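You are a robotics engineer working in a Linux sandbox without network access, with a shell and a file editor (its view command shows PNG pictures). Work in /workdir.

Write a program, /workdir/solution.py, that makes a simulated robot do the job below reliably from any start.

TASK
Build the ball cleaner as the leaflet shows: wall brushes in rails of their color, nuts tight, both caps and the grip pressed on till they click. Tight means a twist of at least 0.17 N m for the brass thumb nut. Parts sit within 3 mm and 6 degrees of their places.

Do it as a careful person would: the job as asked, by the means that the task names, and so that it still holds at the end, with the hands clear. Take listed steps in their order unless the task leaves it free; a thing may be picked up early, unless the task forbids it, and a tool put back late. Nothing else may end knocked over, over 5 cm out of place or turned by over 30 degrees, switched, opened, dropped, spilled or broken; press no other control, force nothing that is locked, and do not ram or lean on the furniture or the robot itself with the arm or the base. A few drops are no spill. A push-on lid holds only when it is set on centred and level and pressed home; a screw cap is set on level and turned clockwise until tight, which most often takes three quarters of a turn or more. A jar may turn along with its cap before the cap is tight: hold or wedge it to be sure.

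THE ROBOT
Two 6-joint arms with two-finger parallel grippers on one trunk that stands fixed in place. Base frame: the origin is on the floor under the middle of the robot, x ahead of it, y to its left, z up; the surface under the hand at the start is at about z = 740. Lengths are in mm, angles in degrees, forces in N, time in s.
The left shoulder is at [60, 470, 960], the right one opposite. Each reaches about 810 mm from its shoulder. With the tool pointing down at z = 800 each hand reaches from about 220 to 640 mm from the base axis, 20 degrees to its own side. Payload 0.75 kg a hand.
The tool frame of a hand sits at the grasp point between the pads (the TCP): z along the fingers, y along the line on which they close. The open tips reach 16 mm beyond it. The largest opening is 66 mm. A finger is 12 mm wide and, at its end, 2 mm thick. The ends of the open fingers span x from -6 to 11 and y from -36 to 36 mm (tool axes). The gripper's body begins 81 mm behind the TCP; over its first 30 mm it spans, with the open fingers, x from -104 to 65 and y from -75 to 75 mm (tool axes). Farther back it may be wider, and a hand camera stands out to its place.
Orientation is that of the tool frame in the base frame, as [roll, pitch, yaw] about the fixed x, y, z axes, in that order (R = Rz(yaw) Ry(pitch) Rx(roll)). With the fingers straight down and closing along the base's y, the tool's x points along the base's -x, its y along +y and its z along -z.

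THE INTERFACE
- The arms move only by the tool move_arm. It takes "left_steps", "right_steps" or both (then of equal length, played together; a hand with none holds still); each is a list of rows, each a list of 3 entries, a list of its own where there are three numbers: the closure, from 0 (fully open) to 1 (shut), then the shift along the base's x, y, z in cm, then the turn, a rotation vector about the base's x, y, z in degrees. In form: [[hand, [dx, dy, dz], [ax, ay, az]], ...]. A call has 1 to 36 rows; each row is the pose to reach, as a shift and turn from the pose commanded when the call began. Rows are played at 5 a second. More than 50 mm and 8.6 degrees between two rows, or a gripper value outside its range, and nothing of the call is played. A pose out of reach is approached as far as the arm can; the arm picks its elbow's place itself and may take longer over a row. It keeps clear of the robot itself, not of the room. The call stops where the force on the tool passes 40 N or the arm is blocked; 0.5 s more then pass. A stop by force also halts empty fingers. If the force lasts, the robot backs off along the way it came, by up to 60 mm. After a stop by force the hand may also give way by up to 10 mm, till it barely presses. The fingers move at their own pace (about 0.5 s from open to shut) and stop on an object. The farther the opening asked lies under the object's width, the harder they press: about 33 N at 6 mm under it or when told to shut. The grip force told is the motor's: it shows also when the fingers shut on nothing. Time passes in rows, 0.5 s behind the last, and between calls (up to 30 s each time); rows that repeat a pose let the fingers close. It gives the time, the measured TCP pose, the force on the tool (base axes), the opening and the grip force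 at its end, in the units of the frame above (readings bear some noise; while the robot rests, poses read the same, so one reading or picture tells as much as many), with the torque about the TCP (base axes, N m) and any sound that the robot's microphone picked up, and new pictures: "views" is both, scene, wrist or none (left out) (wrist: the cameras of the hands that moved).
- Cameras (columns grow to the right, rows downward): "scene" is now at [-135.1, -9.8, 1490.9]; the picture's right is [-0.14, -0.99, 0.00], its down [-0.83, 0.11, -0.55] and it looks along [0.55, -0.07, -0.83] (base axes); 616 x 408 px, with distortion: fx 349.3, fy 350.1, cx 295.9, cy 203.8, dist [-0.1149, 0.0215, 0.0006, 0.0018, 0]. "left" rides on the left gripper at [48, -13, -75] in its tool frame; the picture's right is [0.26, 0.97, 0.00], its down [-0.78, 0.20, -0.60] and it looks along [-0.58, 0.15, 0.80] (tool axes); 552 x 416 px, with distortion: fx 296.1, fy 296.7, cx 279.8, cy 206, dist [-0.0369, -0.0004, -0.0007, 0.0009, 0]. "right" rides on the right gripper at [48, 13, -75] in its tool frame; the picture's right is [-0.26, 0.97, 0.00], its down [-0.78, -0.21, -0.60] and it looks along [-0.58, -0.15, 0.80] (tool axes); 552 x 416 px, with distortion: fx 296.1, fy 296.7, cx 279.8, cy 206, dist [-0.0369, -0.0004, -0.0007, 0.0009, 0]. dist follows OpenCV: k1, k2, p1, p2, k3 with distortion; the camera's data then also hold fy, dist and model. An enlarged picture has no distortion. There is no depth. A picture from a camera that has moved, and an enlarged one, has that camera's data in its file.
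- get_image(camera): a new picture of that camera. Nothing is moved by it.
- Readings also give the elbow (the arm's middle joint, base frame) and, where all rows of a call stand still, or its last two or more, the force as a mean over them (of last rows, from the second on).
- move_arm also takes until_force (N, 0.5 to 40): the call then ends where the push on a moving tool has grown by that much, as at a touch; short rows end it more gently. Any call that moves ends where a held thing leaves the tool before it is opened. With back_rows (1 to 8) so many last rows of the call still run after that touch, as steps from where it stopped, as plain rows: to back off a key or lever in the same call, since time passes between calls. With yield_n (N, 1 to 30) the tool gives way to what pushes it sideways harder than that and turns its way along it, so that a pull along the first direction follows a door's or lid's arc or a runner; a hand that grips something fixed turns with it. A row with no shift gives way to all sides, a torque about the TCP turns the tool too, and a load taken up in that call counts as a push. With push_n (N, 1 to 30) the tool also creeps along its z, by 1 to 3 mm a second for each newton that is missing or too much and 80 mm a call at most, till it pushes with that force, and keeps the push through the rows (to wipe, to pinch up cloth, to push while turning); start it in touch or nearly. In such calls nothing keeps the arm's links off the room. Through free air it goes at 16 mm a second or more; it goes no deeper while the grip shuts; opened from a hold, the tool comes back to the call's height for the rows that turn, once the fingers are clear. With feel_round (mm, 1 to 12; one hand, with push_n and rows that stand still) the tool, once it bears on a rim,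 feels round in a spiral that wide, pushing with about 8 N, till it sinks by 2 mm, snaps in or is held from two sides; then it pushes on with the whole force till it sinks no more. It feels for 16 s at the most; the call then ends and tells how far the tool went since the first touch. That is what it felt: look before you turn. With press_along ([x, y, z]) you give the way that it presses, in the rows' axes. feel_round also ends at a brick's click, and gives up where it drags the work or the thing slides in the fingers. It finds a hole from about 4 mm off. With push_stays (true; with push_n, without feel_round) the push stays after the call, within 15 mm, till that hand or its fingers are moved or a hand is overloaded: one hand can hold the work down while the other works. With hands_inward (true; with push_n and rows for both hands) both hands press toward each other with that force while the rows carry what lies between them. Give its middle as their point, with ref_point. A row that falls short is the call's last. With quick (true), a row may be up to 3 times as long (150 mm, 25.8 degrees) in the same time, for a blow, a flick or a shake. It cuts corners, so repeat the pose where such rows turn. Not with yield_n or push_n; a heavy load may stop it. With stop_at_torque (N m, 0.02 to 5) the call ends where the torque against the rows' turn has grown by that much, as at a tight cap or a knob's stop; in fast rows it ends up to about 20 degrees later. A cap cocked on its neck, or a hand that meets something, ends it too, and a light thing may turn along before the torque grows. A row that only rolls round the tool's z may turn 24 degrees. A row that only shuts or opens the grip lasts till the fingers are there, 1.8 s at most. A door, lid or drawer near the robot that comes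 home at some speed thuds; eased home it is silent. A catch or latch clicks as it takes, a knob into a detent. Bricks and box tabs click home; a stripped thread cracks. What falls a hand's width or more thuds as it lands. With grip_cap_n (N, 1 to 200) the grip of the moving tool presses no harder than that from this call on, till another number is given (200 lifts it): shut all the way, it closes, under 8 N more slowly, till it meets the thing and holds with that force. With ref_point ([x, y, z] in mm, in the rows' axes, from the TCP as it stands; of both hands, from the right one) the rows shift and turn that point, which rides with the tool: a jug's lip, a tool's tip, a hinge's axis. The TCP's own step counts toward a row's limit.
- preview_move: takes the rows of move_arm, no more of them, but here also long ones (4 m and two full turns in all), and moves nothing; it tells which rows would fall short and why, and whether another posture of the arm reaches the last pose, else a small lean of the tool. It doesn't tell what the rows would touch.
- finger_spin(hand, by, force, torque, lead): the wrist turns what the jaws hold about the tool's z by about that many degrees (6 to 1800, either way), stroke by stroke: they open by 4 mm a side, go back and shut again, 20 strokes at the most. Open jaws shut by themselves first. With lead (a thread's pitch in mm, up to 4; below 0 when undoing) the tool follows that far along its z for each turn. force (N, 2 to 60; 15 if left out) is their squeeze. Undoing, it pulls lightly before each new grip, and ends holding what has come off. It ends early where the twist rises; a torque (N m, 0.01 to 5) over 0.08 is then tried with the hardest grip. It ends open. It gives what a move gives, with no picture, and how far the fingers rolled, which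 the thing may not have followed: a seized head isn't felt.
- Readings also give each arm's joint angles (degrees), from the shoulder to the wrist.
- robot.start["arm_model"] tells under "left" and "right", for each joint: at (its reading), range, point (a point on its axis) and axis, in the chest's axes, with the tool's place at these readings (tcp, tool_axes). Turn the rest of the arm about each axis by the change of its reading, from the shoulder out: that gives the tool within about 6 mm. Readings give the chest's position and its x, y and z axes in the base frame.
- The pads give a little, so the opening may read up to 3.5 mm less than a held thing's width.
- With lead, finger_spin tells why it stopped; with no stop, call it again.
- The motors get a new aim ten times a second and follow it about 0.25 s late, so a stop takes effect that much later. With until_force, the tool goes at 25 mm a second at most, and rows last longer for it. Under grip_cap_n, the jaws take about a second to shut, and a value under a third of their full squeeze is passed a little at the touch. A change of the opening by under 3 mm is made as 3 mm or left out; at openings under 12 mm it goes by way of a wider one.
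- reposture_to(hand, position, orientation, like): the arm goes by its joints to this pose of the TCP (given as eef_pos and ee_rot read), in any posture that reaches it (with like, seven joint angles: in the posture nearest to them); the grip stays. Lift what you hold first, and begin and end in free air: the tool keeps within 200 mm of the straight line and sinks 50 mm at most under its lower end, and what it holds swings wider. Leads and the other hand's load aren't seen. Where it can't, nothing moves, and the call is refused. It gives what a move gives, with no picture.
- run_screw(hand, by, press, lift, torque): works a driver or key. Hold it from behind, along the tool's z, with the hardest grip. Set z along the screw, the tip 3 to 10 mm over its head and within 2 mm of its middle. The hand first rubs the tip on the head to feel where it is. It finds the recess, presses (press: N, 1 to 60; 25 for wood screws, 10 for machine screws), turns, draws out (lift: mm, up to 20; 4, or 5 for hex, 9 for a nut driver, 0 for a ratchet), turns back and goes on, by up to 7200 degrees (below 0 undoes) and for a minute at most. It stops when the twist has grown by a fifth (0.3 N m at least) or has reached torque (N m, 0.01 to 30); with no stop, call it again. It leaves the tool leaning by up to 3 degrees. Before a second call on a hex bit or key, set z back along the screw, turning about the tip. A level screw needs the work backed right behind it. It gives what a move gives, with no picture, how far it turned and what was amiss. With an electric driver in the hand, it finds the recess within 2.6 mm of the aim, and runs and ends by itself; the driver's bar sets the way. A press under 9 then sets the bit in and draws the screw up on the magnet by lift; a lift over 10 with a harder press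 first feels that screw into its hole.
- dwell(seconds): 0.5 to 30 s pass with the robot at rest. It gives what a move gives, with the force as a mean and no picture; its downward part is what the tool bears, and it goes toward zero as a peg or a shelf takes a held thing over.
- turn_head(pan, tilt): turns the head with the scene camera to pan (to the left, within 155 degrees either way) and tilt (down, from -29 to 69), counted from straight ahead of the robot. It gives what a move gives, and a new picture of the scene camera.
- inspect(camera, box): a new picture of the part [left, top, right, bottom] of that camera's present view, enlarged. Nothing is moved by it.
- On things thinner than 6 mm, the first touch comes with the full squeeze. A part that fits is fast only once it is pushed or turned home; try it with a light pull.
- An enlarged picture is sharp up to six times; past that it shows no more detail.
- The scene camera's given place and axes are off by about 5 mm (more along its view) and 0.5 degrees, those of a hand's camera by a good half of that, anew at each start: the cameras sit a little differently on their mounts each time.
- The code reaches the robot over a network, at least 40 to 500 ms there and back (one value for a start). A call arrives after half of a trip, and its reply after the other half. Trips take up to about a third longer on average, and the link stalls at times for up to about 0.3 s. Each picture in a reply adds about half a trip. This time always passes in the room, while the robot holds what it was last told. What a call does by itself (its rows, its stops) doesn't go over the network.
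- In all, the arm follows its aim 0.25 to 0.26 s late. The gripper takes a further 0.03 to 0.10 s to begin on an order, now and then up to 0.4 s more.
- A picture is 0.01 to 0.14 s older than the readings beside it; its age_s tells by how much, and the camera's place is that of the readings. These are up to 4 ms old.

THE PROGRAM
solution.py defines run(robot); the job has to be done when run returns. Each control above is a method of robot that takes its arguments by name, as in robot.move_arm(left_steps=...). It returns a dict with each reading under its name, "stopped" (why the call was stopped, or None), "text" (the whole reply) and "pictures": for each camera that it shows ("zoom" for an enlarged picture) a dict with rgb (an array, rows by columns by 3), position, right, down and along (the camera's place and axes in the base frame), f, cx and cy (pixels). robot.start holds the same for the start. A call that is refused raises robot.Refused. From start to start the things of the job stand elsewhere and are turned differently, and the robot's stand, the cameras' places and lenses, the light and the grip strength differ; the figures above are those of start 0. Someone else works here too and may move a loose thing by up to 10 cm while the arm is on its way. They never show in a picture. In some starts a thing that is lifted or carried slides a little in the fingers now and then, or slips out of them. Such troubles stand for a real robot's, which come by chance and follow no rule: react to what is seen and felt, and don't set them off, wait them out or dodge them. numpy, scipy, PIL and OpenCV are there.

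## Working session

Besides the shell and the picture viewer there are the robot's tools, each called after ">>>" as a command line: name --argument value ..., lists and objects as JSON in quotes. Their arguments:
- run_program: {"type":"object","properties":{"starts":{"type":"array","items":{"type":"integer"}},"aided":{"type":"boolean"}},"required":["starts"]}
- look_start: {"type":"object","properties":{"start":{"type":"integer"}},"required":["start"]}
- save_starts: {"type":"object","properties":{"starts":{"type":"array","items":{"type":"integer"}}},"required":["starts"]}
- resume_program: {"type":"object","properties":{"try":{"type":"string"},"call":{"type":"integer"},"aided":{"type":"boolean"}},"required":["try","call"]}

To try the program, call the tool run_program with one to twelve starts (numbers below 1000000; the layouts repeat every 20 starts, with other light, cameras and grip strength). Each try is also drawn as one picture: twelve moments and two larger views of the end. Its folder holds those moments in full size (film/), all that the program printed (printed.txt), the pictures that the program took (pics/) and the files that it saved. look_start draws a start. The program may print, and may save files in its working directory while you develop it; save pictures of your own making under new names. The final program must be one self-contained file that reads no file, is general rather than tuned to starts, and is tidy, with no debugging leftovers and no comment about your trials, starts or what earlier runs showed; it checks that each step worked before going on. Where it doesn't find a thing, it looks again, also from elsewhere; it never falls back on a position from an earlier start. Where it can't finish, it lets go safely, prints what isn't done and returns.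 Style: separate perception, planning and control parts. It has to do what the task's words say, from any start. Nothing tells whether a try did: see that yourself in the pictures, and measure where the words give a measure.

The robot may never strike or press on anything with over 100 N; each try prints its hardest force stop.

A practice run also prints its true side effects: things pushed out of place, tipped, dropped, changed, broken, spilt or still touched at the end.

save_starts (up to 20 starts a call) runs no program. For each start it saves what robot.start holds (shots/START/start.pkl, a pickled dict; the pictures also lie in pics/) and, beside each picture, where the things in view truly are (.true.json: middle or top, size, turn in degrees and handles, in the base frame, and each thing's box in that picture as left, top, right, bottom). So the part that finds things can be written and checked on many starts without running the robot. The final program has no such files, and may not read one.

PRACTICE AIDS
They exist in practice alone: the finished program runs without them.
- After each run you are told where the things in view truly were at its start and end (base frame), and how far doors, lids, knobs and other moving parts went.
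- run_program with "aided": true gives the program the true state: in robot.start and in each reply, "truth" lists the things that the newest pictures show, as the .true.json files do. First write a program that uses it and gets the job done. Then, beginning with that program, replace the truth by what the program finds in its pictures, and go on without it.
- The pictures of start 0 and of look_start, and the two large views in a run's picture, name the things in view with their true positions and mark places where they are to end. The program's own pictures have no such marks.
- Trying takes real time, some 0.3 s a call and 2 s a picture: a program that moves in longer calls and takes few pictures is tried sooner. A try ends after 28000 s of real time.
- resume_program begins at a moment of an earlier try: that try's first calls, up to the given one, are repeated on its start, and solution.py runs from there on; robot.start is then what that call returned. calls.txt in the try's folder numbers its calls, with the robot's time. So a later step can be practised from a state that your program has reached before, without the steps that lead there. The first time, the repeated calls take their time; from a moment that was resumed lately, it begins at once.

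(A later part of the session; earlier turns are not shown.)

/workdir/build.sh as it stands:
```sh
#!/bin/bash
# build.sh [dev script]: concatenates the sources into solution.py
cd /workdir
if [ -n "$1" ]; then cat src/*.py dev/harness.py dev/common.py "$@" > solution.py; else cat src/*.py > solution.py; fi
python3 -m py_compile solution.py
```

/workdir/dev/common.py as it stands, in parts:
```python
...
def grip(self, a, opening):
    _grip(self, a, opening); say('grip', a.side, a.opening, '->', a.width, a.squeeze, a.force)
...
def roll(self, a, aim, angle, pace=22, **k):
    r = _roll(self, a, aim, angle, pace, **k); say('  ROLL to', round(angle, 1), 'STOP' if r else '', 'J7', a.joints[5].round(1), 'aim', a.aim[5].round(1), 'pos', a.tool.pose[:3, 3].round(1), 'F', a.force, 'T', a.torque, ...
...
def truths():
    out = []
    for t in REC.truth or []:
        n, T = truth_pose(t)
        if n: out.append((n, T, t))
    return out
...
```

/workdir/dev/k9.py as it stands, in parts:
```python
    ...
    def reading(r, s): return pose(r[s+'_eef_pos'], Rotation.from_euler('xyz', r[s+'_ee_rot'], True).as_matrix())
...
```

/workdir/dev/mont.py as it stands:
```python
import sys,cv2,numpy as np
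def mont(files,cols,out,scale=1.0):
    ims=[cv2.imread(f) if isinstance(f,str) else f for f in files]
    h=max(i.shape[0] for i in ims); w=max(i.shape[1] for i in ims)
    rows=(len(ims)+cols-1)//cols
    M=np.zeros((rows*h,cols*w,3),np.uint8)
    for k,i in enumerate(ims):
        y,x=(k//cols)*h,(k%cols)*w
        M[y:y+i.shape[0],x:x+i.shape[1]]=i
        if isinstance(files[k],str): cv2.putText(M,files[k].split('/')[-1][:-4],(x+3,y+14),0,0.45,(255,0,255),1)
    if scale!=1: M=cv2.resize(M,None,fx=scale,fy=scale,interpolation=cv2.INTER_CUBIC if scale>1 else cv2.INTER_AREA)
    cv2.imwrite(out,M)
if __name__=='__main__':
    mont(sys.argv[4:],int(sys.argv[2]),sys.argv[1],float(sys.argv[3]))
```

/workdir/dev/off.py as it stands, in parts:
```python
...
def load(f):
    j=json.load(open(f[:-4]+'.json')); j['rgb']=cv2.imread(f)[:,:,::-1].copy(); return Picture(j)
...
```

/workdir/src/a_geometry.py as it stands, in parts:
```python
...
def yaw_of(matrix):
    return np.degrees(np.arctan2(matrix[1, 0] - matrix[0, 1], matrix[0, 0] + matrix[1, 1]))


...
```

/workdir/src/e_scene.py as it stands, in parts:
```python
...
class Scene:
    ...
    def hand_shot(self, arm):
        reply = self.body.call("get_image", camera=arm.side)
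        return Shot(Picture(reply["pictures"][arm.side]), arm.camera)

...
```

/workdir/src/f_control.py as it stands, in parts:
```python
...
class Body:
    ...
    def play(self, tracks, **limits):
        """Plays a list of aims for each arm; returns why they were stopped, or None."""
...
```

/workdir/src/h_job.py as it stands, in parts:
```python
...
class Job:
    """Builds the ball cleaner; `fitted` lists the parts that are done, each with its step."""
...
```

```bash
cd /workdir && for k in 1 2 3; do echo "--- $k"; grep -v '  fit ' runs/017_start$k/say.txt | awk '/APPROACH nut/{f=1} f' | grep -E 'ROLL to 160|ROLL to [0-9]|MISHAP|TRUTH|SCREWED|more|APPROACH|RELEASED|HUNT|>>' | head -$((k==1?16:38)) | sed 's/aim 160.0 //; s/stopped in row/row/; s/the commanded pose.*//' | cut -c1-170; done
```

```text
--- 1
[81 153.5] ===== APPROACH nut right [ 0.  0. 11.] yaw -140 lean 34 tilt 34 w 25 at [ 673. -160.  750.]
[101 182.7]   RELEASED nut [-1.7 -1.1  7.2 -0.5  0.8  0. ]
[101 182.7]    TRUTH nut [88.1  0.5 94.5] 61.0 {'tilt': 0, 'foot_top_z': [835.0, 852.0]}
[101 182.7] ===== APPROACH nut right [ 3. -0. 12.] yaw 180 lean 0 tilt 1 w 25 at [375. -36. 837.]
[111 200.8]   ROLL to 160  J7 159.8 pos [374.2 -35.1 859.4] F [-0.3 -0.3  2.9] T [0.05 0.09 0.02] w 23.0 12.1
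[116 216.8]   ROLL to 160  J7 159.3 pos [374.2 -36.8 857.6] F [-2.8 -1.6  3.2] T [0.03 0.06 0.06] w 22.6 13.1
[121 228.9]   ROLL to 160  J7 159.4 pos [374.1 -37.6 856.9] F [-5.  -6.3  1.7] T [ 0.06 -0.03  0.09] w 22.6 13.2
[126 241.0]   ROLL to 160  J7 159.4 pos [374.9 -35.7 857.1] F [-1.7 -2.6  4.7] T [ 0.06 -0.11  0.05] w 22.6 12.5
[130 252.8]   ROLL to 160  J7 159.2 pos [374.7 -36.1 856.4] F [2.2 3.6 0. ] T [-0.03 -0.12  0.09] w 22.6 12.0
[134 263.7]   ROLL to 160  J7 159.2 pos [375.2 -36.  855.6] F [0.9 1.6 6. ] T [ 0.02 -0.06  0.06] w 22.6 12.8
[139 277.4]   ROLL to 160  J7 159.5 pos [376.9 -31.  854. ] F [-0.7 -0.4 -0.5] T [ 0.21 -0.05  0.17] w 22.6 13.0
[143 287.4]    >> move_arm row 9 (right hand): the held thing left the tool; 
[143 287.4]   ROLL to 160 STOP J7 -45.0 aim -45.1 pos [380.9 -46.9 851.6] F [0.8 0.8 0.4] T [ 0.04 -0.03 -0.01] w 5.5 2.1
[143 287.4] MISHAP the fingers missed the nut
[154 295.1]   HUNT nut [375. -35.] True [372.2 -30.5 838.3] tilt 4 4s
[154 295.1] ===== APPROACH nut right [ 0.  0. 11.] yaw 40 lean 0 tilt 4 w 25 at [372. -30. 838.]
--- 2
[84 139.4] ===== APPROACH nut right [ 0.  0. 11.] yaw -140 lean 34 tilt 34 w 25 at [ 672. -163.  750.]
[105 165.5]   RELEASED nut [-0.1 -0.5  6.7 -0.7  0.5  0. ]
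[105 165.5]    TRUTH nut [87.2  0.1 94.5] 60.0 {'tilt': 0, 'foot_top_z': [835.0, 852.0]}
[105 165.5] ===== APPROACH nut right [ 3. -0. 12.] yaw 180 lean 0 tilt 1 w 25 at [375. -36. 836.]
[113 179.2]   ROLL to 160  J7 159.7 pos [374.7 -36.6 856.8] F [-2.5 -2.9  2.5] T [0.03 0.17 0.07] w 22.7 12.6
[118 190.4]   ROLL to 160  J7 159.7 pos [374.5 -38.5 855.8] F [2.8 7.1 0.2] T [-0.04 -0.11  0.08] w 22.7 13.1
[123 201.9]   ROLL to 160  J7 159.3 pos [375.4 -36.2 854.3] F [-1.8 -6.1  0.2] T [ 0.22 -0.22  0.12] w 22.7 12.8
[128 213.2]   ROLL to 160  J7 159.7 pos [375.3 -37.1 853.6] F [-1.7 -1.9  0.3] T [-0.04  0.1   0.11] w 22.7 12.2
[131 222.3]   ROLL to 160  J7 159.6 pos [375.5 -37.9 852.9] F [ 2.   4.4 -7.2] T [ 0.   -0.09  0.09] w 22.7 12.2
[134 232.6]   ROLL to 160  J7 159.7 pos [375.5 -38.8 852.5] F [-4.  -5.1  2.2] T [ 0.09 -0.08  0.09] w 22.7 11.5
[139 244.5]   ROLL to 160  J7 159.7 pos [376.9 -34.6 852.3] F [-1.6 -3.7 -0.8] T [ 0.18 -0.12  0.13] w 23.0 12.6
[144 254.9]    >> move_arm row 10 (right hand): the held thing left the tool; 
[144 254.9]   ROLL to 160 STOP J7 7.2 aim 7.0 pos [375.  -48.2 847.8] F [1.5 3.  2.1] T [ 0.08 -0.03 -0.05] w 0.0 5.8
[144 254.9] MISHAP the fingers missed the nut
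[154 260.8]   HUNT nut [376. -38.] True [382.6 -27.3 832.5] tilt 4 4s
[154 260.8] ===== APPROACH nut right [-2. -2. 12.] yaw 40 lean 0 tilt 4 w 25 at [383. -27. 832.]
[164 283.8]    >> move_arm row 10 (right hand): the held thing left the tool; 
[164 283.8]   ROLL to 160 STOP J7 -6.6 aim -6.5 pos [384.3 -37.2 851. ] F [1.2 2.7 3.7] T [ 0.09 -0.06  0.02] w 0.0 18.1
[164 283.8] MISHAP the fingers missed the nut
[174 289.8]   HUNT nut [383. -28.] True [389.9 -18.7 829.7] tilt 2 4s
[174 289.8] ===== APPROACH nut right [-3. -1. 12.] yaw 20 lean 0 tilt 2 w 25 at [390. -19. 830.]
[185 314.0]    >> move_arm row 9 (right hand): the held thing left the tool; 
[185 314.0]   ROLL to 160 STOP J7 -14.0 aim -14.2 pos [393.1 -30.3 848.7] F [1.7 2.7 4.2] T [ 0.12 -0.02 -0.05] w 0.0 17.5
[185 314.0] MISHAP the fingers missed the nut
[195 320.1]   HUNT nut [389. -19.] True [394.3 -10.2 831.6] tilt 2 4s
[195 320.1] ===== APPROACH nut right [ 0.  0. 11.] yaw -140 lean 18 tilt 18 w 25 at [ 607. -160.  750.]
[215 350.9]   RELEASED nut [-0.2 -0.1  5.3 -0.9 -1.6 -0. ]
[215 350.9]    TRUTH nut [87.4 -1.  88.5] 29.0 {'tilt': 0, 'foot_top_z': [829.0, 846.0]}
[215 350.9]    TRUTH nut [-31.7 -82.8  94.5] -40.0 {'tilt': 0, 'foot_top_z': [835.0, 852.0]}
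[215 350.9] ===== APPROACH nut right [ 1.  3. 12.] yaw -100 lean 0 tilt 2 w 25 at [ 305. -123.  836.]
[224 365.8]   ROLL to 160  J7 159.5 pos [ 304.9 -121.8  857.8] F [-1.8 -3.6  3.8] T [-0.02  0.12  0.04] w 23.0 11.5
[229 377.0]   ROLL to 160  J7 159.1 pos [ 305.  -121.1  857.7] F [ 0.  -0.3  4.2] T [0.01 0.06 0.04] w 22.7 12.2
[234 388.0]   ROLL to 160  J7 159.0 pos [ 305.2 -122.3  854.9] F [-4.  -6.4  1.3] T [ 0.06 -0.15  0.15] w 22.7 12.7
[239 399.5]   ROLL to 160  J7 159.3 pos [ 305.1 -120.8  854.9] F [ 2.7  2.8 -2.7] T [0.04 0.09 0.07] w 22.7 13.1
[244 411.7]   ROLL to 160  J7 159.6 pos [ 305.4 -120.2  855.4] F [-1.5 -1.4  3.1] T [0.03 0.14 0.05] w 22.7 12.4
[249 422.7]   ROLL to 160  J7 159.4 pos [ 305.3 -121.5  853.2] F [-3.2 -5.7  1.3] T [0.01 0.08 0.13] w 22.7 12.1
[254 434.0]   ROLL to 160  J7 159.8 pos [ 306.  -117.2  852.6] F [1.7 3.4 0.5] T [0.09 0.08 0.17] w 22.4 11.6
[259 443.3]    >> move_arm row 8 (right hand): the held thing left the tool; 
--- 3
[94 149.6] ===== APPROACH nut right [ 0.  0. 11.] yaw -140 lean 34 tilt 34 w 25 at [ 674. -155.  750.]
[117 179.0]   RELEASED nut [-0.   0.4  0.5 -0.2  0.9  0. ]
[117 179.0]    TRUTH nut [88.2 -0.  94.5] -38.0 {'tilt': 0, 'foot_top_z': [835.0, 852.0]}
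[117 179.0] ===== APPROACH nut right [ 1.  3. 12.] yaw -100 lean 0 tilt 1 w 25 at [381. -40. 828.]
[126 194.6]   ROLL to 160  J7 159.2 pos [381.8 -37.6 854. ] F [ 1.8  2.4 -0.3] T [-0.09  0.1   0.07] w 22.5 12.9
[129 204.7]   ROLL to 160  J7 160.0 pos [382.1 -37.9 854.5] F [-7.  -8.3  0.6] T [0.14 0.1  0.06] w 22.5 13.1
[133 217.1]   ROLL to 160  J7 159.7 pos [382.2 -38.7 852.7] F [-4.1 -5.6 -0.2] T [ 0.09 -0.14  0.08] w 22.5 12.4
[136 228.3]   ROLL to 160  J7 159.5 pos [382.5 -38.2 852.3] F [-1.  -0.7  4.7] T [0.1  0.04 0.06] w 22.5 12.3
[140 238.7]   ROLL to 160  J7 159.8 pos [382.7 -36.8 851.6] F [ 4.6  8.1 -0.9] T [ 0.09 -0.04  0.07] w 22.5 11.4
[144 250.7]   ROLL to 160  J7 159.5 pos [382.8 -37.3 850.7] F [-3.9 -5.1 -0.2] T [ 0.16 -0.05  0.05] w 22.5 11.7
[149 263.0]   ROLL to 160  J7 159.9 pos [383.9 -34.3 850.3] F [1.9 2.2 0.9] T [-0.15 -0.07  0.18] w 23.1 12.2
[154 273.6]    >> move_arm row 9 (right hand): the held thing left the tool; 
[154 273.6]   ROLL to 160 STOP J7 -22.2 aim -22.4 pos [382.5 -48.6 848.6] F [1.5 3.6 0.9] T [-0.06 -0.02 -0.05] w 0.0 17.5
[154 273.6] MISHAP the fingers missed the nut
[164 279.6]   HUNT nut [382. -39.] True [386.1 -33.4 825.5] tilt 3 4s
[164 279.6] ===== APPROACH nut right [ 0.  0. 11.] yaw 60 lean 0 tilt 3 w 25 at [386. -33. 826.]
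[168 292.6] ===== APPROACH nut right [-2. -3. 12.] yaw 60 lean 0 tilt 2 w 25 at [385. -33. 827.]
[177 308.9]    >> move_arm row 14 (right hand): the held thing left the tool; 
[177 308.9]   ROLL to 160 STOP J7 85.3 aim 85.3 pos [371.8 -24.6 853.7] F [0.5 2.3 2.8] T [-0.04  0.    0.  ] w 0.0 25.6
[177 308.9] MISHAP the fingers missed the nut
[187 315.0]   HUNT nut [385. -33.] True [380.  -33.  834.2] tilt 4 4s
[187 315.0] ===== APPROACH nut right [ 0.  0. 11.] yaw 40 lean 0 tilt 4 w 25 at [380. -33. 834.]
[192 329.2] ===== APPROACH nut right [-2. -2. 12.] yaw 40 lean 0 tilt 3 w 25 at [384. -33. 830.]
[202 345.8]    >> move_arm row 15 (right hand): the held thing left the tool; 
[202 345.8]   ROLL to 160 STOP J7 97.6 aim 97.6 pos [373.5 -20.5 850.5] F [2.4 3.6 0.4] T [-0.04  0.05 -0.02] w 0.0 25.8
[202 345.8] MISHAP the fingers missed the nut
[212 352.1]   HUNT nut [385. -32.] True [381.7 -33.  835. ] tilt 4 4s
[212 352.1] ===== APPROACH nut right [ 0.  0. 11.] yaw 40 lean 0 tilt 4 w 25 at [382. -33. 835.]
[216 365.7] ===== APPROACH nut right [-2. -2. 12.] yaw 40 lean 0 tilt 3 w 25 at [386. -33. 831.]
[225 380.3]    >> move_arm row 9 (right hand): the held thing left the tool; 
[225 380.3]   ROLL to 160 STOP J7 -25.4 aim -25.3 pos [392.8 -28.1 853.9] F [11.5 10.   4.1] T [0.33 0.38 0.05] w 0.0 8.1
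[225 380.3] MISHAP the fingers missed the nut
[235 386.3]   HUNT nut [386. -32.] True [384.1 -50.5 830.6] tilt 3 4s
[235 386.3] ===== APPROACH nut right [-2. -2. 12.] yaw 40 lean 0 tilt 3 w 25 at [384. -51. 831.]
[245 412.7]    >> move_arm row 17 (right hand): the held thing left the tool; 
[245 412.7]   ROLL to 160 STOP J7 138.1 aim 138.0 pos [383.5 -42.4 850.6] F [2.9 2.8 0. ] T [-0.07  0.02 -0.02] w 0.0 25.5
[245 412.7] MISHAP the fingers missed the nut
[246 417.6] ===== APPROACH nut right [ 0.  0. 11.] yaw -160 lean 18 tilt 18 w 25 at [ 608. -157.  749.]
```

```bash
cd /workdir && grep -E '^\[1(2[0-9]|3[0-9]|4[0-9]) ' runs/017_start0/say.txt | grep fit | cut -c1-120; ls runs/017_start0/o_1[34]*; python3 dev/mont.py /tmp/v.jpg 2 0.62 runs/017_start0/o_114_right.jpg runs/017_start0/o_136_right.jpg runs/017_start0/o_141_right.jpg runs/017_start0/o_146_right.jpg
```

```text
[122 230.1]   fit right tub+ share 0.57 n 267 twist [ 0.9 -0.6 -0.7 -0.2  0.2 -0.5] 0.1s 
[122 230.1]   fit right nut share 0.78 n 63 twist [-0.4 -0.2  0.1 -1.1  0.6 -0. ] 0.0s 
[126 241.9]   fit right tub+ share 0.59 n 273 twist [ 0.3 -0.5 -0.6 -0.2  0.3 -0.3] 0.1s 
[126 241.9]   fit right nut share 0.75 n 63 twist [-0.3 -0.2 -0.1 -0.1  0.1  0. ] 0.0s 
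[131 254.4]   fit right tub+ share 0.59 n 271 twist [-0.  -0.9 -0.9 -0.2  0.3 -0.2] 0.2s 
[131 254.4]   fit right nut share 0.77 n 64 twist [-0.1 -0.  -0.3 -0.1  0.2 -0. ] 0.0s 
[136 266.7]   fit right tub+ share 0.57 n 274 twist [-0.8 -0.7 -0.4 -0.   0.4 -0. ] 0.2s 
[136 266.7]   fit right nut share 0.73 n 63 twist [-0.1  0.1 -0.7 -0.1  0.4 -0. ] 0.0s 
[141 279.8]   fit right tub+ share 0.59 n 264 twist [-1.4  0.2 -0.8  0.   0.6 -0.3] 0.1s 
[141 279.8]   fit right nut share 0.82 n 63 twist [-0.   0.1 -0.8 -0.6 -0.3 -0. ] 0.0s 
[146 293.1]   fit right tub+ share 0.57 n 263 twist [-2.3 -2.  -0.7 -0.2  0.6 -1.1] 0.1s 
[146 293.1]   fit right nut share 0.73 n 65 twist [-0.1  0.4 -0.5  0.6  0.7 -0.1] 0.0s 
runs/017_start0/o_131_right.jpg
runs/017_start0/o_136_right.jpg
runs/017_start0/o_141_right.jpg
runs/017_start0/o_146_right.jpg
```

View /tmp/v.jpg

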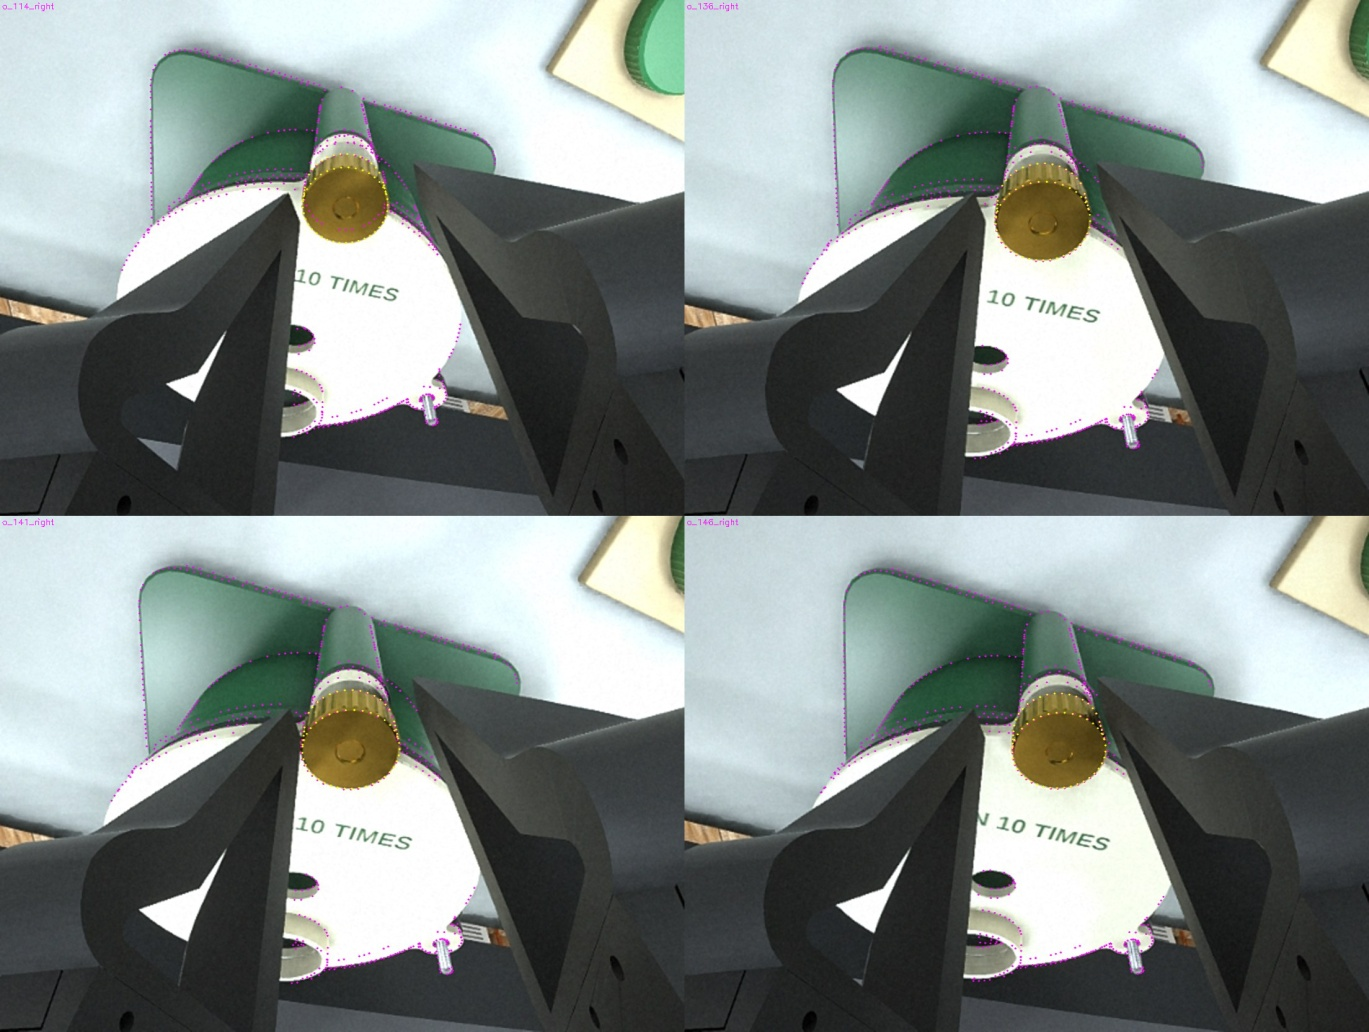

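```bash
cd /workdir && sed -n '142,146p' runs/017_start0/calls.txt | cut -c1-150; cat > dev/z1.py <<'EOF'
def resumed(robot, k=0):
    s0 = pickle.load(open(f'/workdir/shots/{k}/start.pkl', 'rb')); now = robot.start
    robot.start = {**s0, **{a: b for a, b in now.items() if a != 'pictures'}}
    return Job(robot)
def nut_truth(job, arm):
    job.scene.hand_shot(arm); T = truths()
    tub = [p for n, p, t in T if n == 'tub'][0]; nut = min([(p, t) for n, p, t in T if n == 'nut'], key=lambda e: np.linalg.norm((e[0] - arm.reading)[:3, 3]))
    return f"nut yaw {nut[1]['yaw']} z {nut[1]['centre'][2]} tub {tub[:2, 3].round()} {yaw_of(tub):.0f}"
EOF
cat > dev/z2.py <<'EOF'
def main(robot):
    job = resumed(robot); body = job.body; arm = body.right; e = np.eye(6)[5]
    body.grip(arm, 0); print(nut_truth(job, arm))
    for i in range(46):
        T = arm.torque[2]; step = 40 if i < 4 else 12 if T < 0.25 else 5
        if arm.aim[5] + step > 172: break
        body.play({arm: [*np.linspace(arm.aim, arm.aim + e * step, 4)[1:], arm.aim + e * step]})
        print(f"aim {arm.aim[5]:.0f} lag {arm.aim[5] - arm.joints[5]:.2f} T {arm.torque[2]:.2f} xy {arm.reading[:2, 3].round(1)} w {arm.width}", nut_truth(job, arm) if i % 2 or T > 0.2 else '')
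        if arm.width < 20: break
EOF
./build.sh dev/z1.py dev/z2.py
```

```text
142 281.7 s move_arm
143 282.9 s move_arm
144 288.6 s move_arm
145 293.1 s move_arm
146 293.4 s get_image
```

>>> resume_program --try "017_start0" --call 143 --aided true

```text
start 0: the program ran to its end; ended at 326 s after 36 calls; force stops 0; side effects: bw nut is still touched; picture: runs/018_start0/film.png
truly, at the start (base frame, mm): ball cleaner tub middle [515.0, 11.0, 791.0], turned -94.0 degrees; round floor brush middle [605.0, 362.0, 761.0], turned -90.0 degrees; red wall brush middle [460.0, 185.0, 779.0], turned -90.0 degrees; red wall brush middle [600.0, 185.0, 779.0], turned -90.0 degrees; blue wall brush middle [530.0, 185.0, 779.0], turned -90.0 degrees; blue wall brush middle [670.0, 185.0, 779.0], turned -90.0 degrees; paddle rotor middle [473.0, 291.0, 793.0], turned -30.0 degrees; seal ring middle [615.0, 362.0, 763.0], turned -90.0 degrees; teal bushing middle [472.0, 405.0, 758.0], turned -90.0 degrees; ball cleaner lid middle [615.0, -342.0, 769.0], turned -90.0 degrees; crank arm middle [465.0, -275.0, 767.0], turned -90.0 degrees; brass thumb nut middle [675.0, -155.0, 757.0], turned -90.0 degrees; brass thumb nut middle [610.0, -155.0, 757.0], turned -90.0 degrees; brass thumb nut middle [545.0, -155.0, 757.0], turned -90.0 degrees; green port cap middle [472.0, -168.0, 755.0], turned -90.0 degrees; black shaft cap middle [530.0, -218.0, 757.0], turned -90.0 degrees
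truly, at the end (base frame, mm): ball cleaner tub middle [288.0, -41.0, 792.0], turned -88.0 degrees; round floor brush middle [605.0, 362.0, 761.0], turned -90.0 degrees; red wall brush middle [460.0, 185.0, 779.0], turned -90.0 degrees; red wall brush middle [600.0, 185.0, 779.0], turned -90.0 degrees; blue wall brush middle [530.0, 185.0, 779.0], turned -90.0 degrees; blue wall brush middle [670.0, 185.0, 779.0], turned -90.0 degrees; paddle rotor middle [473.0, 291.0, 793.0], turned -30.0 degrees; seal ring middle [297.0, -42.0, 821.0], turned -88.0 degrees; teal bushing middle [472.0, 405.0, 758.0], turned -90.0 degrees; ball cleaner lid middle [297.0, -41.0, 832.0], turned -88.0 degrees; crank arm middle [463.0, -276.0, 767.0], turned -90.0 degrees; brass thumb nut middle [374.0, -38.0, 838.0], turned -144.0 degrees; green port cap middle [470.0, -169.0, 755.0], turned -90.0 degrees; black shaft cap middle [528.0, -219.0, 757.0], turned -90.0 degrees; red crank grip middle [468.0, -391.0, 769.0], turned -90.0 degrees; cleaner lid board middle [568.0, -281.0, 752.0], turned -90.0 degrees
nut yaw 146.0 z 838.0 tub [287. -37.] 4
aim -118 lag 0.66 T 0.12 xy [379.4 -36. ] w 22.0 
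aim -78 lag 0.80 T 0.11 xy [379.3 -36.2] w 22.0 nut yaw 66.0 z 838.0 tub [287. -37.] 4
aim -38 lag 0.69 T 0.10 xy [379.1 -36.3] w 22.2 
aim 2 lag 0.67 T 0.08 xy [378.9 -36.2] w 22.2 nut yaw -14.0 z 838.0 tub [287. -37.] 4
aim 14 lag 0.37 T 0.11 xy [378.9 -36.2] w 22.2 
aim 26 lag 0.35 T 0.09 xy [378.7 -36.2] w 22.2 nut yaw -38.0 z 838.0 tub [287. -37.] 4
aim 38 lag 0.02 T 0.08 xy [378.8 -36.3] w 22.2 
aim 50 lag 0.24 T 0.09 xy [379.  -36.9] w 22.0 nut yaw -61.0 z 838.0 tub [287. -38.] 4
aim 62 lag 0.09 T 0.14 xy [378.9 -37.1] w 22.0 
aim 74 lag 0.15 T 0.16 xy [378.8 -37.4] w 22.0 nut yaw -85.0 z 838.0 tub [287. -38.] 4
aim 86 lag 0.13 T 0.16 xy [379.  -37.5] w 22.0 
aim 98 lag 0.18 T 0.13 xy [379.  -37.5] w 22.2 nut yaw -109.0 z 838.0 tub [287. -39.] 3
aim 110 lag 0.10 T 0.24 xy [379.2 -37.6] w 22.0 
aim 122 lag 0.41 T 0.35 xy [379.2 -37.6] w 22.2 nut yaw -132.0 z 837.0 tub [287. -39.] 3
aim 127 lag 0.78 T 0.34 xy [379.4 -38.3] w 22.2 nut yaw -135.0 z 837.0 tub [287. -39.] 3
aim 132 lag 0.94 T 0.41 xy [379.4 -38.2] w 22.4 nut yaw -139.0 z 837.0 tub [287. -39.] 3
aim 137 lag 0.59 T 0.45 xy [379.2 -38.7] w 22.6 nut yaw -142.0 z 837.0 tub [287. -40.] 3
aim 142 lag 0.81 T 0.45 xy [379.1 -38.5] w 23.0 nut yaw -142.0 z 837.0 tub [287. -40.] 3
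aim 147 lag 0.76 T 0.40 xy [379.2 -38.1] w 23.2 nut yaw -143.0 z 837.0 tub [287. -40.] 2
aim 152 lag 0.26 T 0.15 xy [379.2 -36.9] w 23.0 nut yaw -143.0 z 838.0 tub [287. -40.] 2
aim 164 lag 0.32 T 0.16 xy [381.  -36.6] w 21.3
```

```bash
cd /workdir && cat runs/018_start0/say.txt | cut -c1-200 | head; for k in 0 1 2 3 4 5 6 7 8 9 10 11; do grep -E '\] grip (left|right) 0 ' runs/017_start$k/say.txt | awk '{printf "%s:%s/%s ", substr($4,1,1), $7, $8}' | cut -c1-150; echo; done
cat > dev/z2.py <<'EOF'
def main(robot):
    job = resumed(robot); body = job.body; arm = body.right; e = np.eye(6)[5]
    def tell(tag): print(tag, f"aim {arm.aim[5]:.0f} J {arm.joints[5]:.1f} T {arm.torque[2]:.2f} xy {arm.reading[:2, 3].round(1)} w {arm.width} sq {arm.squeeze}", nut_truth(job, arm))
    def stroke(cap, limit, pace=22):
        arm.opening = 0; r = body.roll(arm, arm.aim, 165, pace, grip_cap_n=cap, stop_at_torque=limit); tell(f'cap {cap} limit {limit} pace {pace} {str(r)[-90:]}')
    def undo(a):
        body.grip(arm, 35); body.play({arm: np.linspace(arm.aim, np.r_[home[:5], 100], 8)}); body.grip(arm, 0); body.roll(arm, arm.aim, 100 - a); tell('undone'); body.grip(arm, 35); body.roll(arm, arm.aim, 0)
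    home = arm.aim.copy()
    stroke(200, 0.15)
    for cap, limit, pace in ((22, 0.15, 22), (22, 0.1, 22), (200, 0.1, 22), (22, 0.12, 12), (200, 0.12, 12)):
        undo(100); stroke(cap, limit, pace)
        body.play({arm: [arm.aim]}, grip_cap_n=200)
EOF
./build.sh dev/z1.py dev/z2.py
```

```text
[1 284.6] grip right 0 -> 22.2 33.0 [ 2.3  3.6 -0.6]
l:8.7/33.1 r:7.8/33.4 l:8.2/33.4 r:50.4/32.7 r:22.2/33.1 r:23.9/33.8 r:22.4/32.4 

l:9.0/32.8 r:7.8/33.4 l:8.2/33.3 r:50.3/32.8 r:23.8/32.9 r:23.8/33.4 r:22.2/32.5 

l:9.0/22.3 r:7.7/21.4 l:8.3/22.2 r:50.6/21.7 r:24.0/22.4 r:24.0/22.1 

l:8.8/32.7 r:7.7/33.0 l:8.1/33.5 r:50.3/33.2 r:23.8/32.8 r:22.3/32.7 

l:8.7/33.1 r:7.6/33.2 l:20.4/32.7 l:10.6/33.0 l:8.1/33.4 r:50.4/33.0 l:26.9/33.1 r:21.3/33.1 r:21.0/33.1 r:21.6/32.8 r:19.9/32.9 r:19.3/33.2 r:20.2/33

l:8.8/32.6 r:7.7/33.2 l:20.5/32.7 l:10.8/33.3 l:8.1/33.0 r:50.4/33.3 l:27.1/33.1 r:21.3/33.3 r:20.9/33.1 r:21.3/33.0 r:19.4/33.1 r:21.1/33.3 

l:9.0/25.0 r:7.8/25.4 l:20.7/25.2 l:10.8/24.9 l:8.4/24.7 r:50.4/24.6 l:28.8/24.8 r:21.3/25.1 r:21.0/25.4 r:21.3/24.9 r:19.5/24.7 r:21.6/24.6 

l:8.8/26.2 r:7.7/25.6 l:20.7/25.7 l:10.8/26.4 l:8.4/26.3 r:50.6/25.7 l:28.8/25.9 r:21.3/25.7 r:21.1/26.2 r:22.0/25.9 r:19.4/26.2 r:21.3/26.1 

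l:8.9/32.9 r:7.8/33.5 l:38.9/32.6 l:0.0/25.7 r:38.9/32.7 l:38.9/33.2 l:0.0/25.6 l:38.9/33.1 l:38.9/32.8 l:10.8/32.7 l:0.0/25.6 l:10.8/33.6 l:10.8/33.2

l:9.0/33.0 r:7.8/33.2 l:8.2/32.7 r:50.3/33.2 r:23.8/33.0 r:0.0/24.8 r:23.0/32.7 r:0.0/23.5 r:22.2/32.5 r:0.0/24.0 r:23.0/33.0 r:22.2/32.8 r:23.8/33.0 

l:8.9/24.4 r:7.8/23.8 l:20.5/24.0 l:0.0/18.7 l:20.8/23.8 l:8.4/24.1 l:0.0/18.7 l:7.6/24.0 r:50.5/24.2 r:0.0/18.8 r:50.5/23.9 r:56.7/24.0 r:0.0/18.3 r:

r:8.8/32.8 r:7.7/33.1 l:20.6/33.5 l:10.7/33.5 l:0.0/26.0 l:10.7/32.7 r:21.4/33.3 r:0.0/23.5 r:21.4/33.0 l:21.4/33.0 l:21.2/33.0 l:21.2/33.2 r:21.1/33.
```

>>> resume_program --try "017_start0" --call 143 --aided true

```text
start 0: the program ran to its end; ended at 377 s after 52 calls; force stops 0; side effects: bw nut is still touched; picture: runs/019_start0/film.png
truly, at the start (base frame, mm): ball cleaner tub middle [515.0, 11.0, 791.0], turned -94.0 degrees; round floor brush middle [605.0, 362.0, 761.0], turned -90.0 degrees; red wall brush middle [460.0, 185.0, 779.0], turned -90.0 degrees; red wall brush middle [600.0, 185.0, 779.0], turned -90.0 degrees; blue wall brush middle [530.0, 185.0, 779.0], turned -90.0 degrees; blue wall brush middle [670.0, 185.0, 779.0], turned -90.0 degrees; paddle rotor middle [473.0, 291.0, 793.0], turned -30.0 degrees; seal ring middle [615.0, 362.0, 763.0], turned -90.0 degrees; teal bushing middle [472.0, 405.0, 758.0], turned -90.0 degrees; ball cleaner lid middle [615.0, -342.0, 769.0], turned -90.0 degrees; crank arm middle [465.0, -275.0, 767.0], turned -90.0 degrees; brass thumb nut middle [675.0, -155.0, 757.0], turned -90.0 degrees; brass thumb nut middle [610.0, -155.0, 757.0], turned -90.0 degrees; brass thumb nut middle [545.0, -155.0, 757.0], turned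 -90.0 degrees; green port cap middle [472.0, -168.0, 755.0], turned -90.0 degrees; black shaft cap middle [530.0, -218.0, 757.0], turned -90.0 degrees
truly, at the end (base frame, mm): ball cleaner tub middle [293.0, -41.0, 791.0], turned -88.0 degrees; round floor brush middle [605.0, 362.0, 761.0], turned -90.0 degrees; red wall brush middle [460.0, 185.0, 779.0], turned -90.0 degrees; red wall brush middle [600.0, 185.0, 779.0], turned -90.0 degrees; blue wall brush middle [530.0, 185.0, 779.0], turned -90.0 degrees; blue wall brush middle [670.0, 185.0, 779.0], turned -90.0 degrees; paddle rotor middle [473.0, 291.0, 793.0], turned -30.0 degrees; seal ring middle [301.0, -42.0, 820.0], turned -88.0 degrees; teal bushing middle [472.0, 405.0, 758.0], turned -90.0 degrees; ball cleaner lid middle [302.0, -41.0, 831.0], turned -88.0 degrees; crank arm middle [463.0, -276.0, 767.0], turned -90.0 degrees; brass thumb nut middle [379.0, -38.0, 837.0], turned -142.0 degrees; green port cap middle [470.0, -169.0, 755.0], turned -90.0 degrees; black shaft cap middle [528.0, -219.0, 757.0], turned -90.0 degrees; red crank grip middle [468.0, -391.0, 769.0], turned -90.0 degrees; cleaner lid board middle [568.0, -281.0, 752.0], turned -90.0 degrees
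cap 200 limit 0.15 pace 22 ght hand): the torque grew by the amount asked; the commanded pose is now the measured one aim 133 J 134.6 T -0.34 xy [377.3 -35.9] w 21.9 sq 33.5 nut yaw -143.0 z 837.0 tub [286. -41.] 2
undone aim 0 J 1.3 T -0.04 xy [370.5 -29.1] w 0.0 sq 25.8 nut yaw -142.0 z 837.0 tub [288. -41.] 2
cap 22 limit 0.15 pace 22 None aim 165 J 163.9 T 0.09 xy [373.7 -29.4] w 0.0 sq 0.0 nut yaw -142.0 z 837.0 tub [289. -41.] 2
undone aim 0 J 0.9 T -0.06 xy [373.7 -29.6] w 0.0 sq 24.8 nut yaw -142.0 z 837.0 tub [290. -41.] 2
cap 22 limit 0.1 pace 22 None aim 165 J 164.3 T 0.03 xy [374.3 -31.9] w 0.0 sq 3.0 nut yaw -142.0 z 837.0 tub [290. -41.] 2
undone aim 0 J 0.9 T -0.06 xy [376.4 -29.4] w 0.0 sq 25.0 nut yaw -142.0 z 837.0 tub [290. -41.] 2
cap 200 limit 0.1 pace 22 None aim 165 J 164.2 T 0.10 xy [374.8 -31.2] w 0.0 sq 25.6 nut yaw -142.0 z 837.0 tub [290. -41.] 2
undone aim 0 J 1.0 T -0.07 xy [376.  -29.8] w 0.0 sq 26.2 nut yaw -142.0 z 837.0 tub [290. -41.] 2
cap 22 limit 0.12 pace 12 None aim 165 J 164.2 T 0.07 xy [375.5 -31.6] w 0.0 sq 11.4 nut yaw -142.0 z 837.0 tub [290. -41.] 2
undone aim 0 J 1.2 T -0.06 xy [373.5 -30.1] w 0.0 sq 26.0 nut yaw -142.0 z 837.0 tub [291. -41.] 2
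cap 200 limit 0.12 pace 12 None aim 165 J 164.2 T 0.09 xy [374.4 -31.8] w 0.0 sq 23.8 nut yaw -142.0 z 837.0 tub [291. -41.] 2
```

```bash
cd /workdir; ls; wc -l src/*.py dev/*.py | tail -60; cat build.sh
```

```text
__pycache__
build.sh
dev
pics
runs
shots
solution.py
src
start0
tool_layouts.py
    17 dev/e3.py
    26 dev/e4.py
     8 dev/ed.py
     8 dev/fing.py
    65 dev/harness.py
    22 dev/j1.py
    51 dev/j2.py
    33 dev/k1.py
    32 dev/k10.py
    22 dev/k11.py
    30 dev/k12.py
    22 dev/k2.py
    15 dev/k3.py
    20 dev/k4.py
    30 dev/k5.py
     8 dev/k6.py
    14 dev/k7.py
     5 dev/k8.py
    24 dev/k9.py
     9 dev/m1.py
    31 dev/m2.py
    43 dev/m3.py
     8 dev/m4.py
    11 dev/m5.py
    18 dev/m6.py
    27 dev/m7.py
     6 dev/m8.py
    25 dev/m9.py
    58 dev/mock.py
    14 dev/mont.py
    18 dev/off.py
    52 dev/p1.py
    17 dev/p2.py
    10 dev/p3.py
    14 dev/plot.py
    23 dev/replay.py
    23 dev/s1.py
    24 dev/s2.py
    22 dev/s3.py
    21 dev/s4.py
    22 dev/s5.py
    24 dev/s6.py
     9 dev/s7.py
    14 dev/s8.py
    22 dev/s9.py
     9 dev/t1.py
    18 dev/util.py
    12 dev/x1.py
    46 dev/x2.py
    42 dev/x3.py
    12 dev/x4.py
    30 dev/x5.py
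    27 dev/x6.py
    31 dev/x7.py
    64 dev/x8.py
    18 dev/x9.py
    29 dev/y1.py
     8 dev/z1.py
    12 dev/z2.py
  4077 total
#!/bin/bash
# build.sh [dev script]: concatenates the sources into solution.py
cd /workdir
if [ -n "$1" ]; then cat src/*.py dev/harness.py dev/common.py "$@" > solution.py; else cat src/*.py > solution.py; fi
python3 -m py_compile solution.py
```

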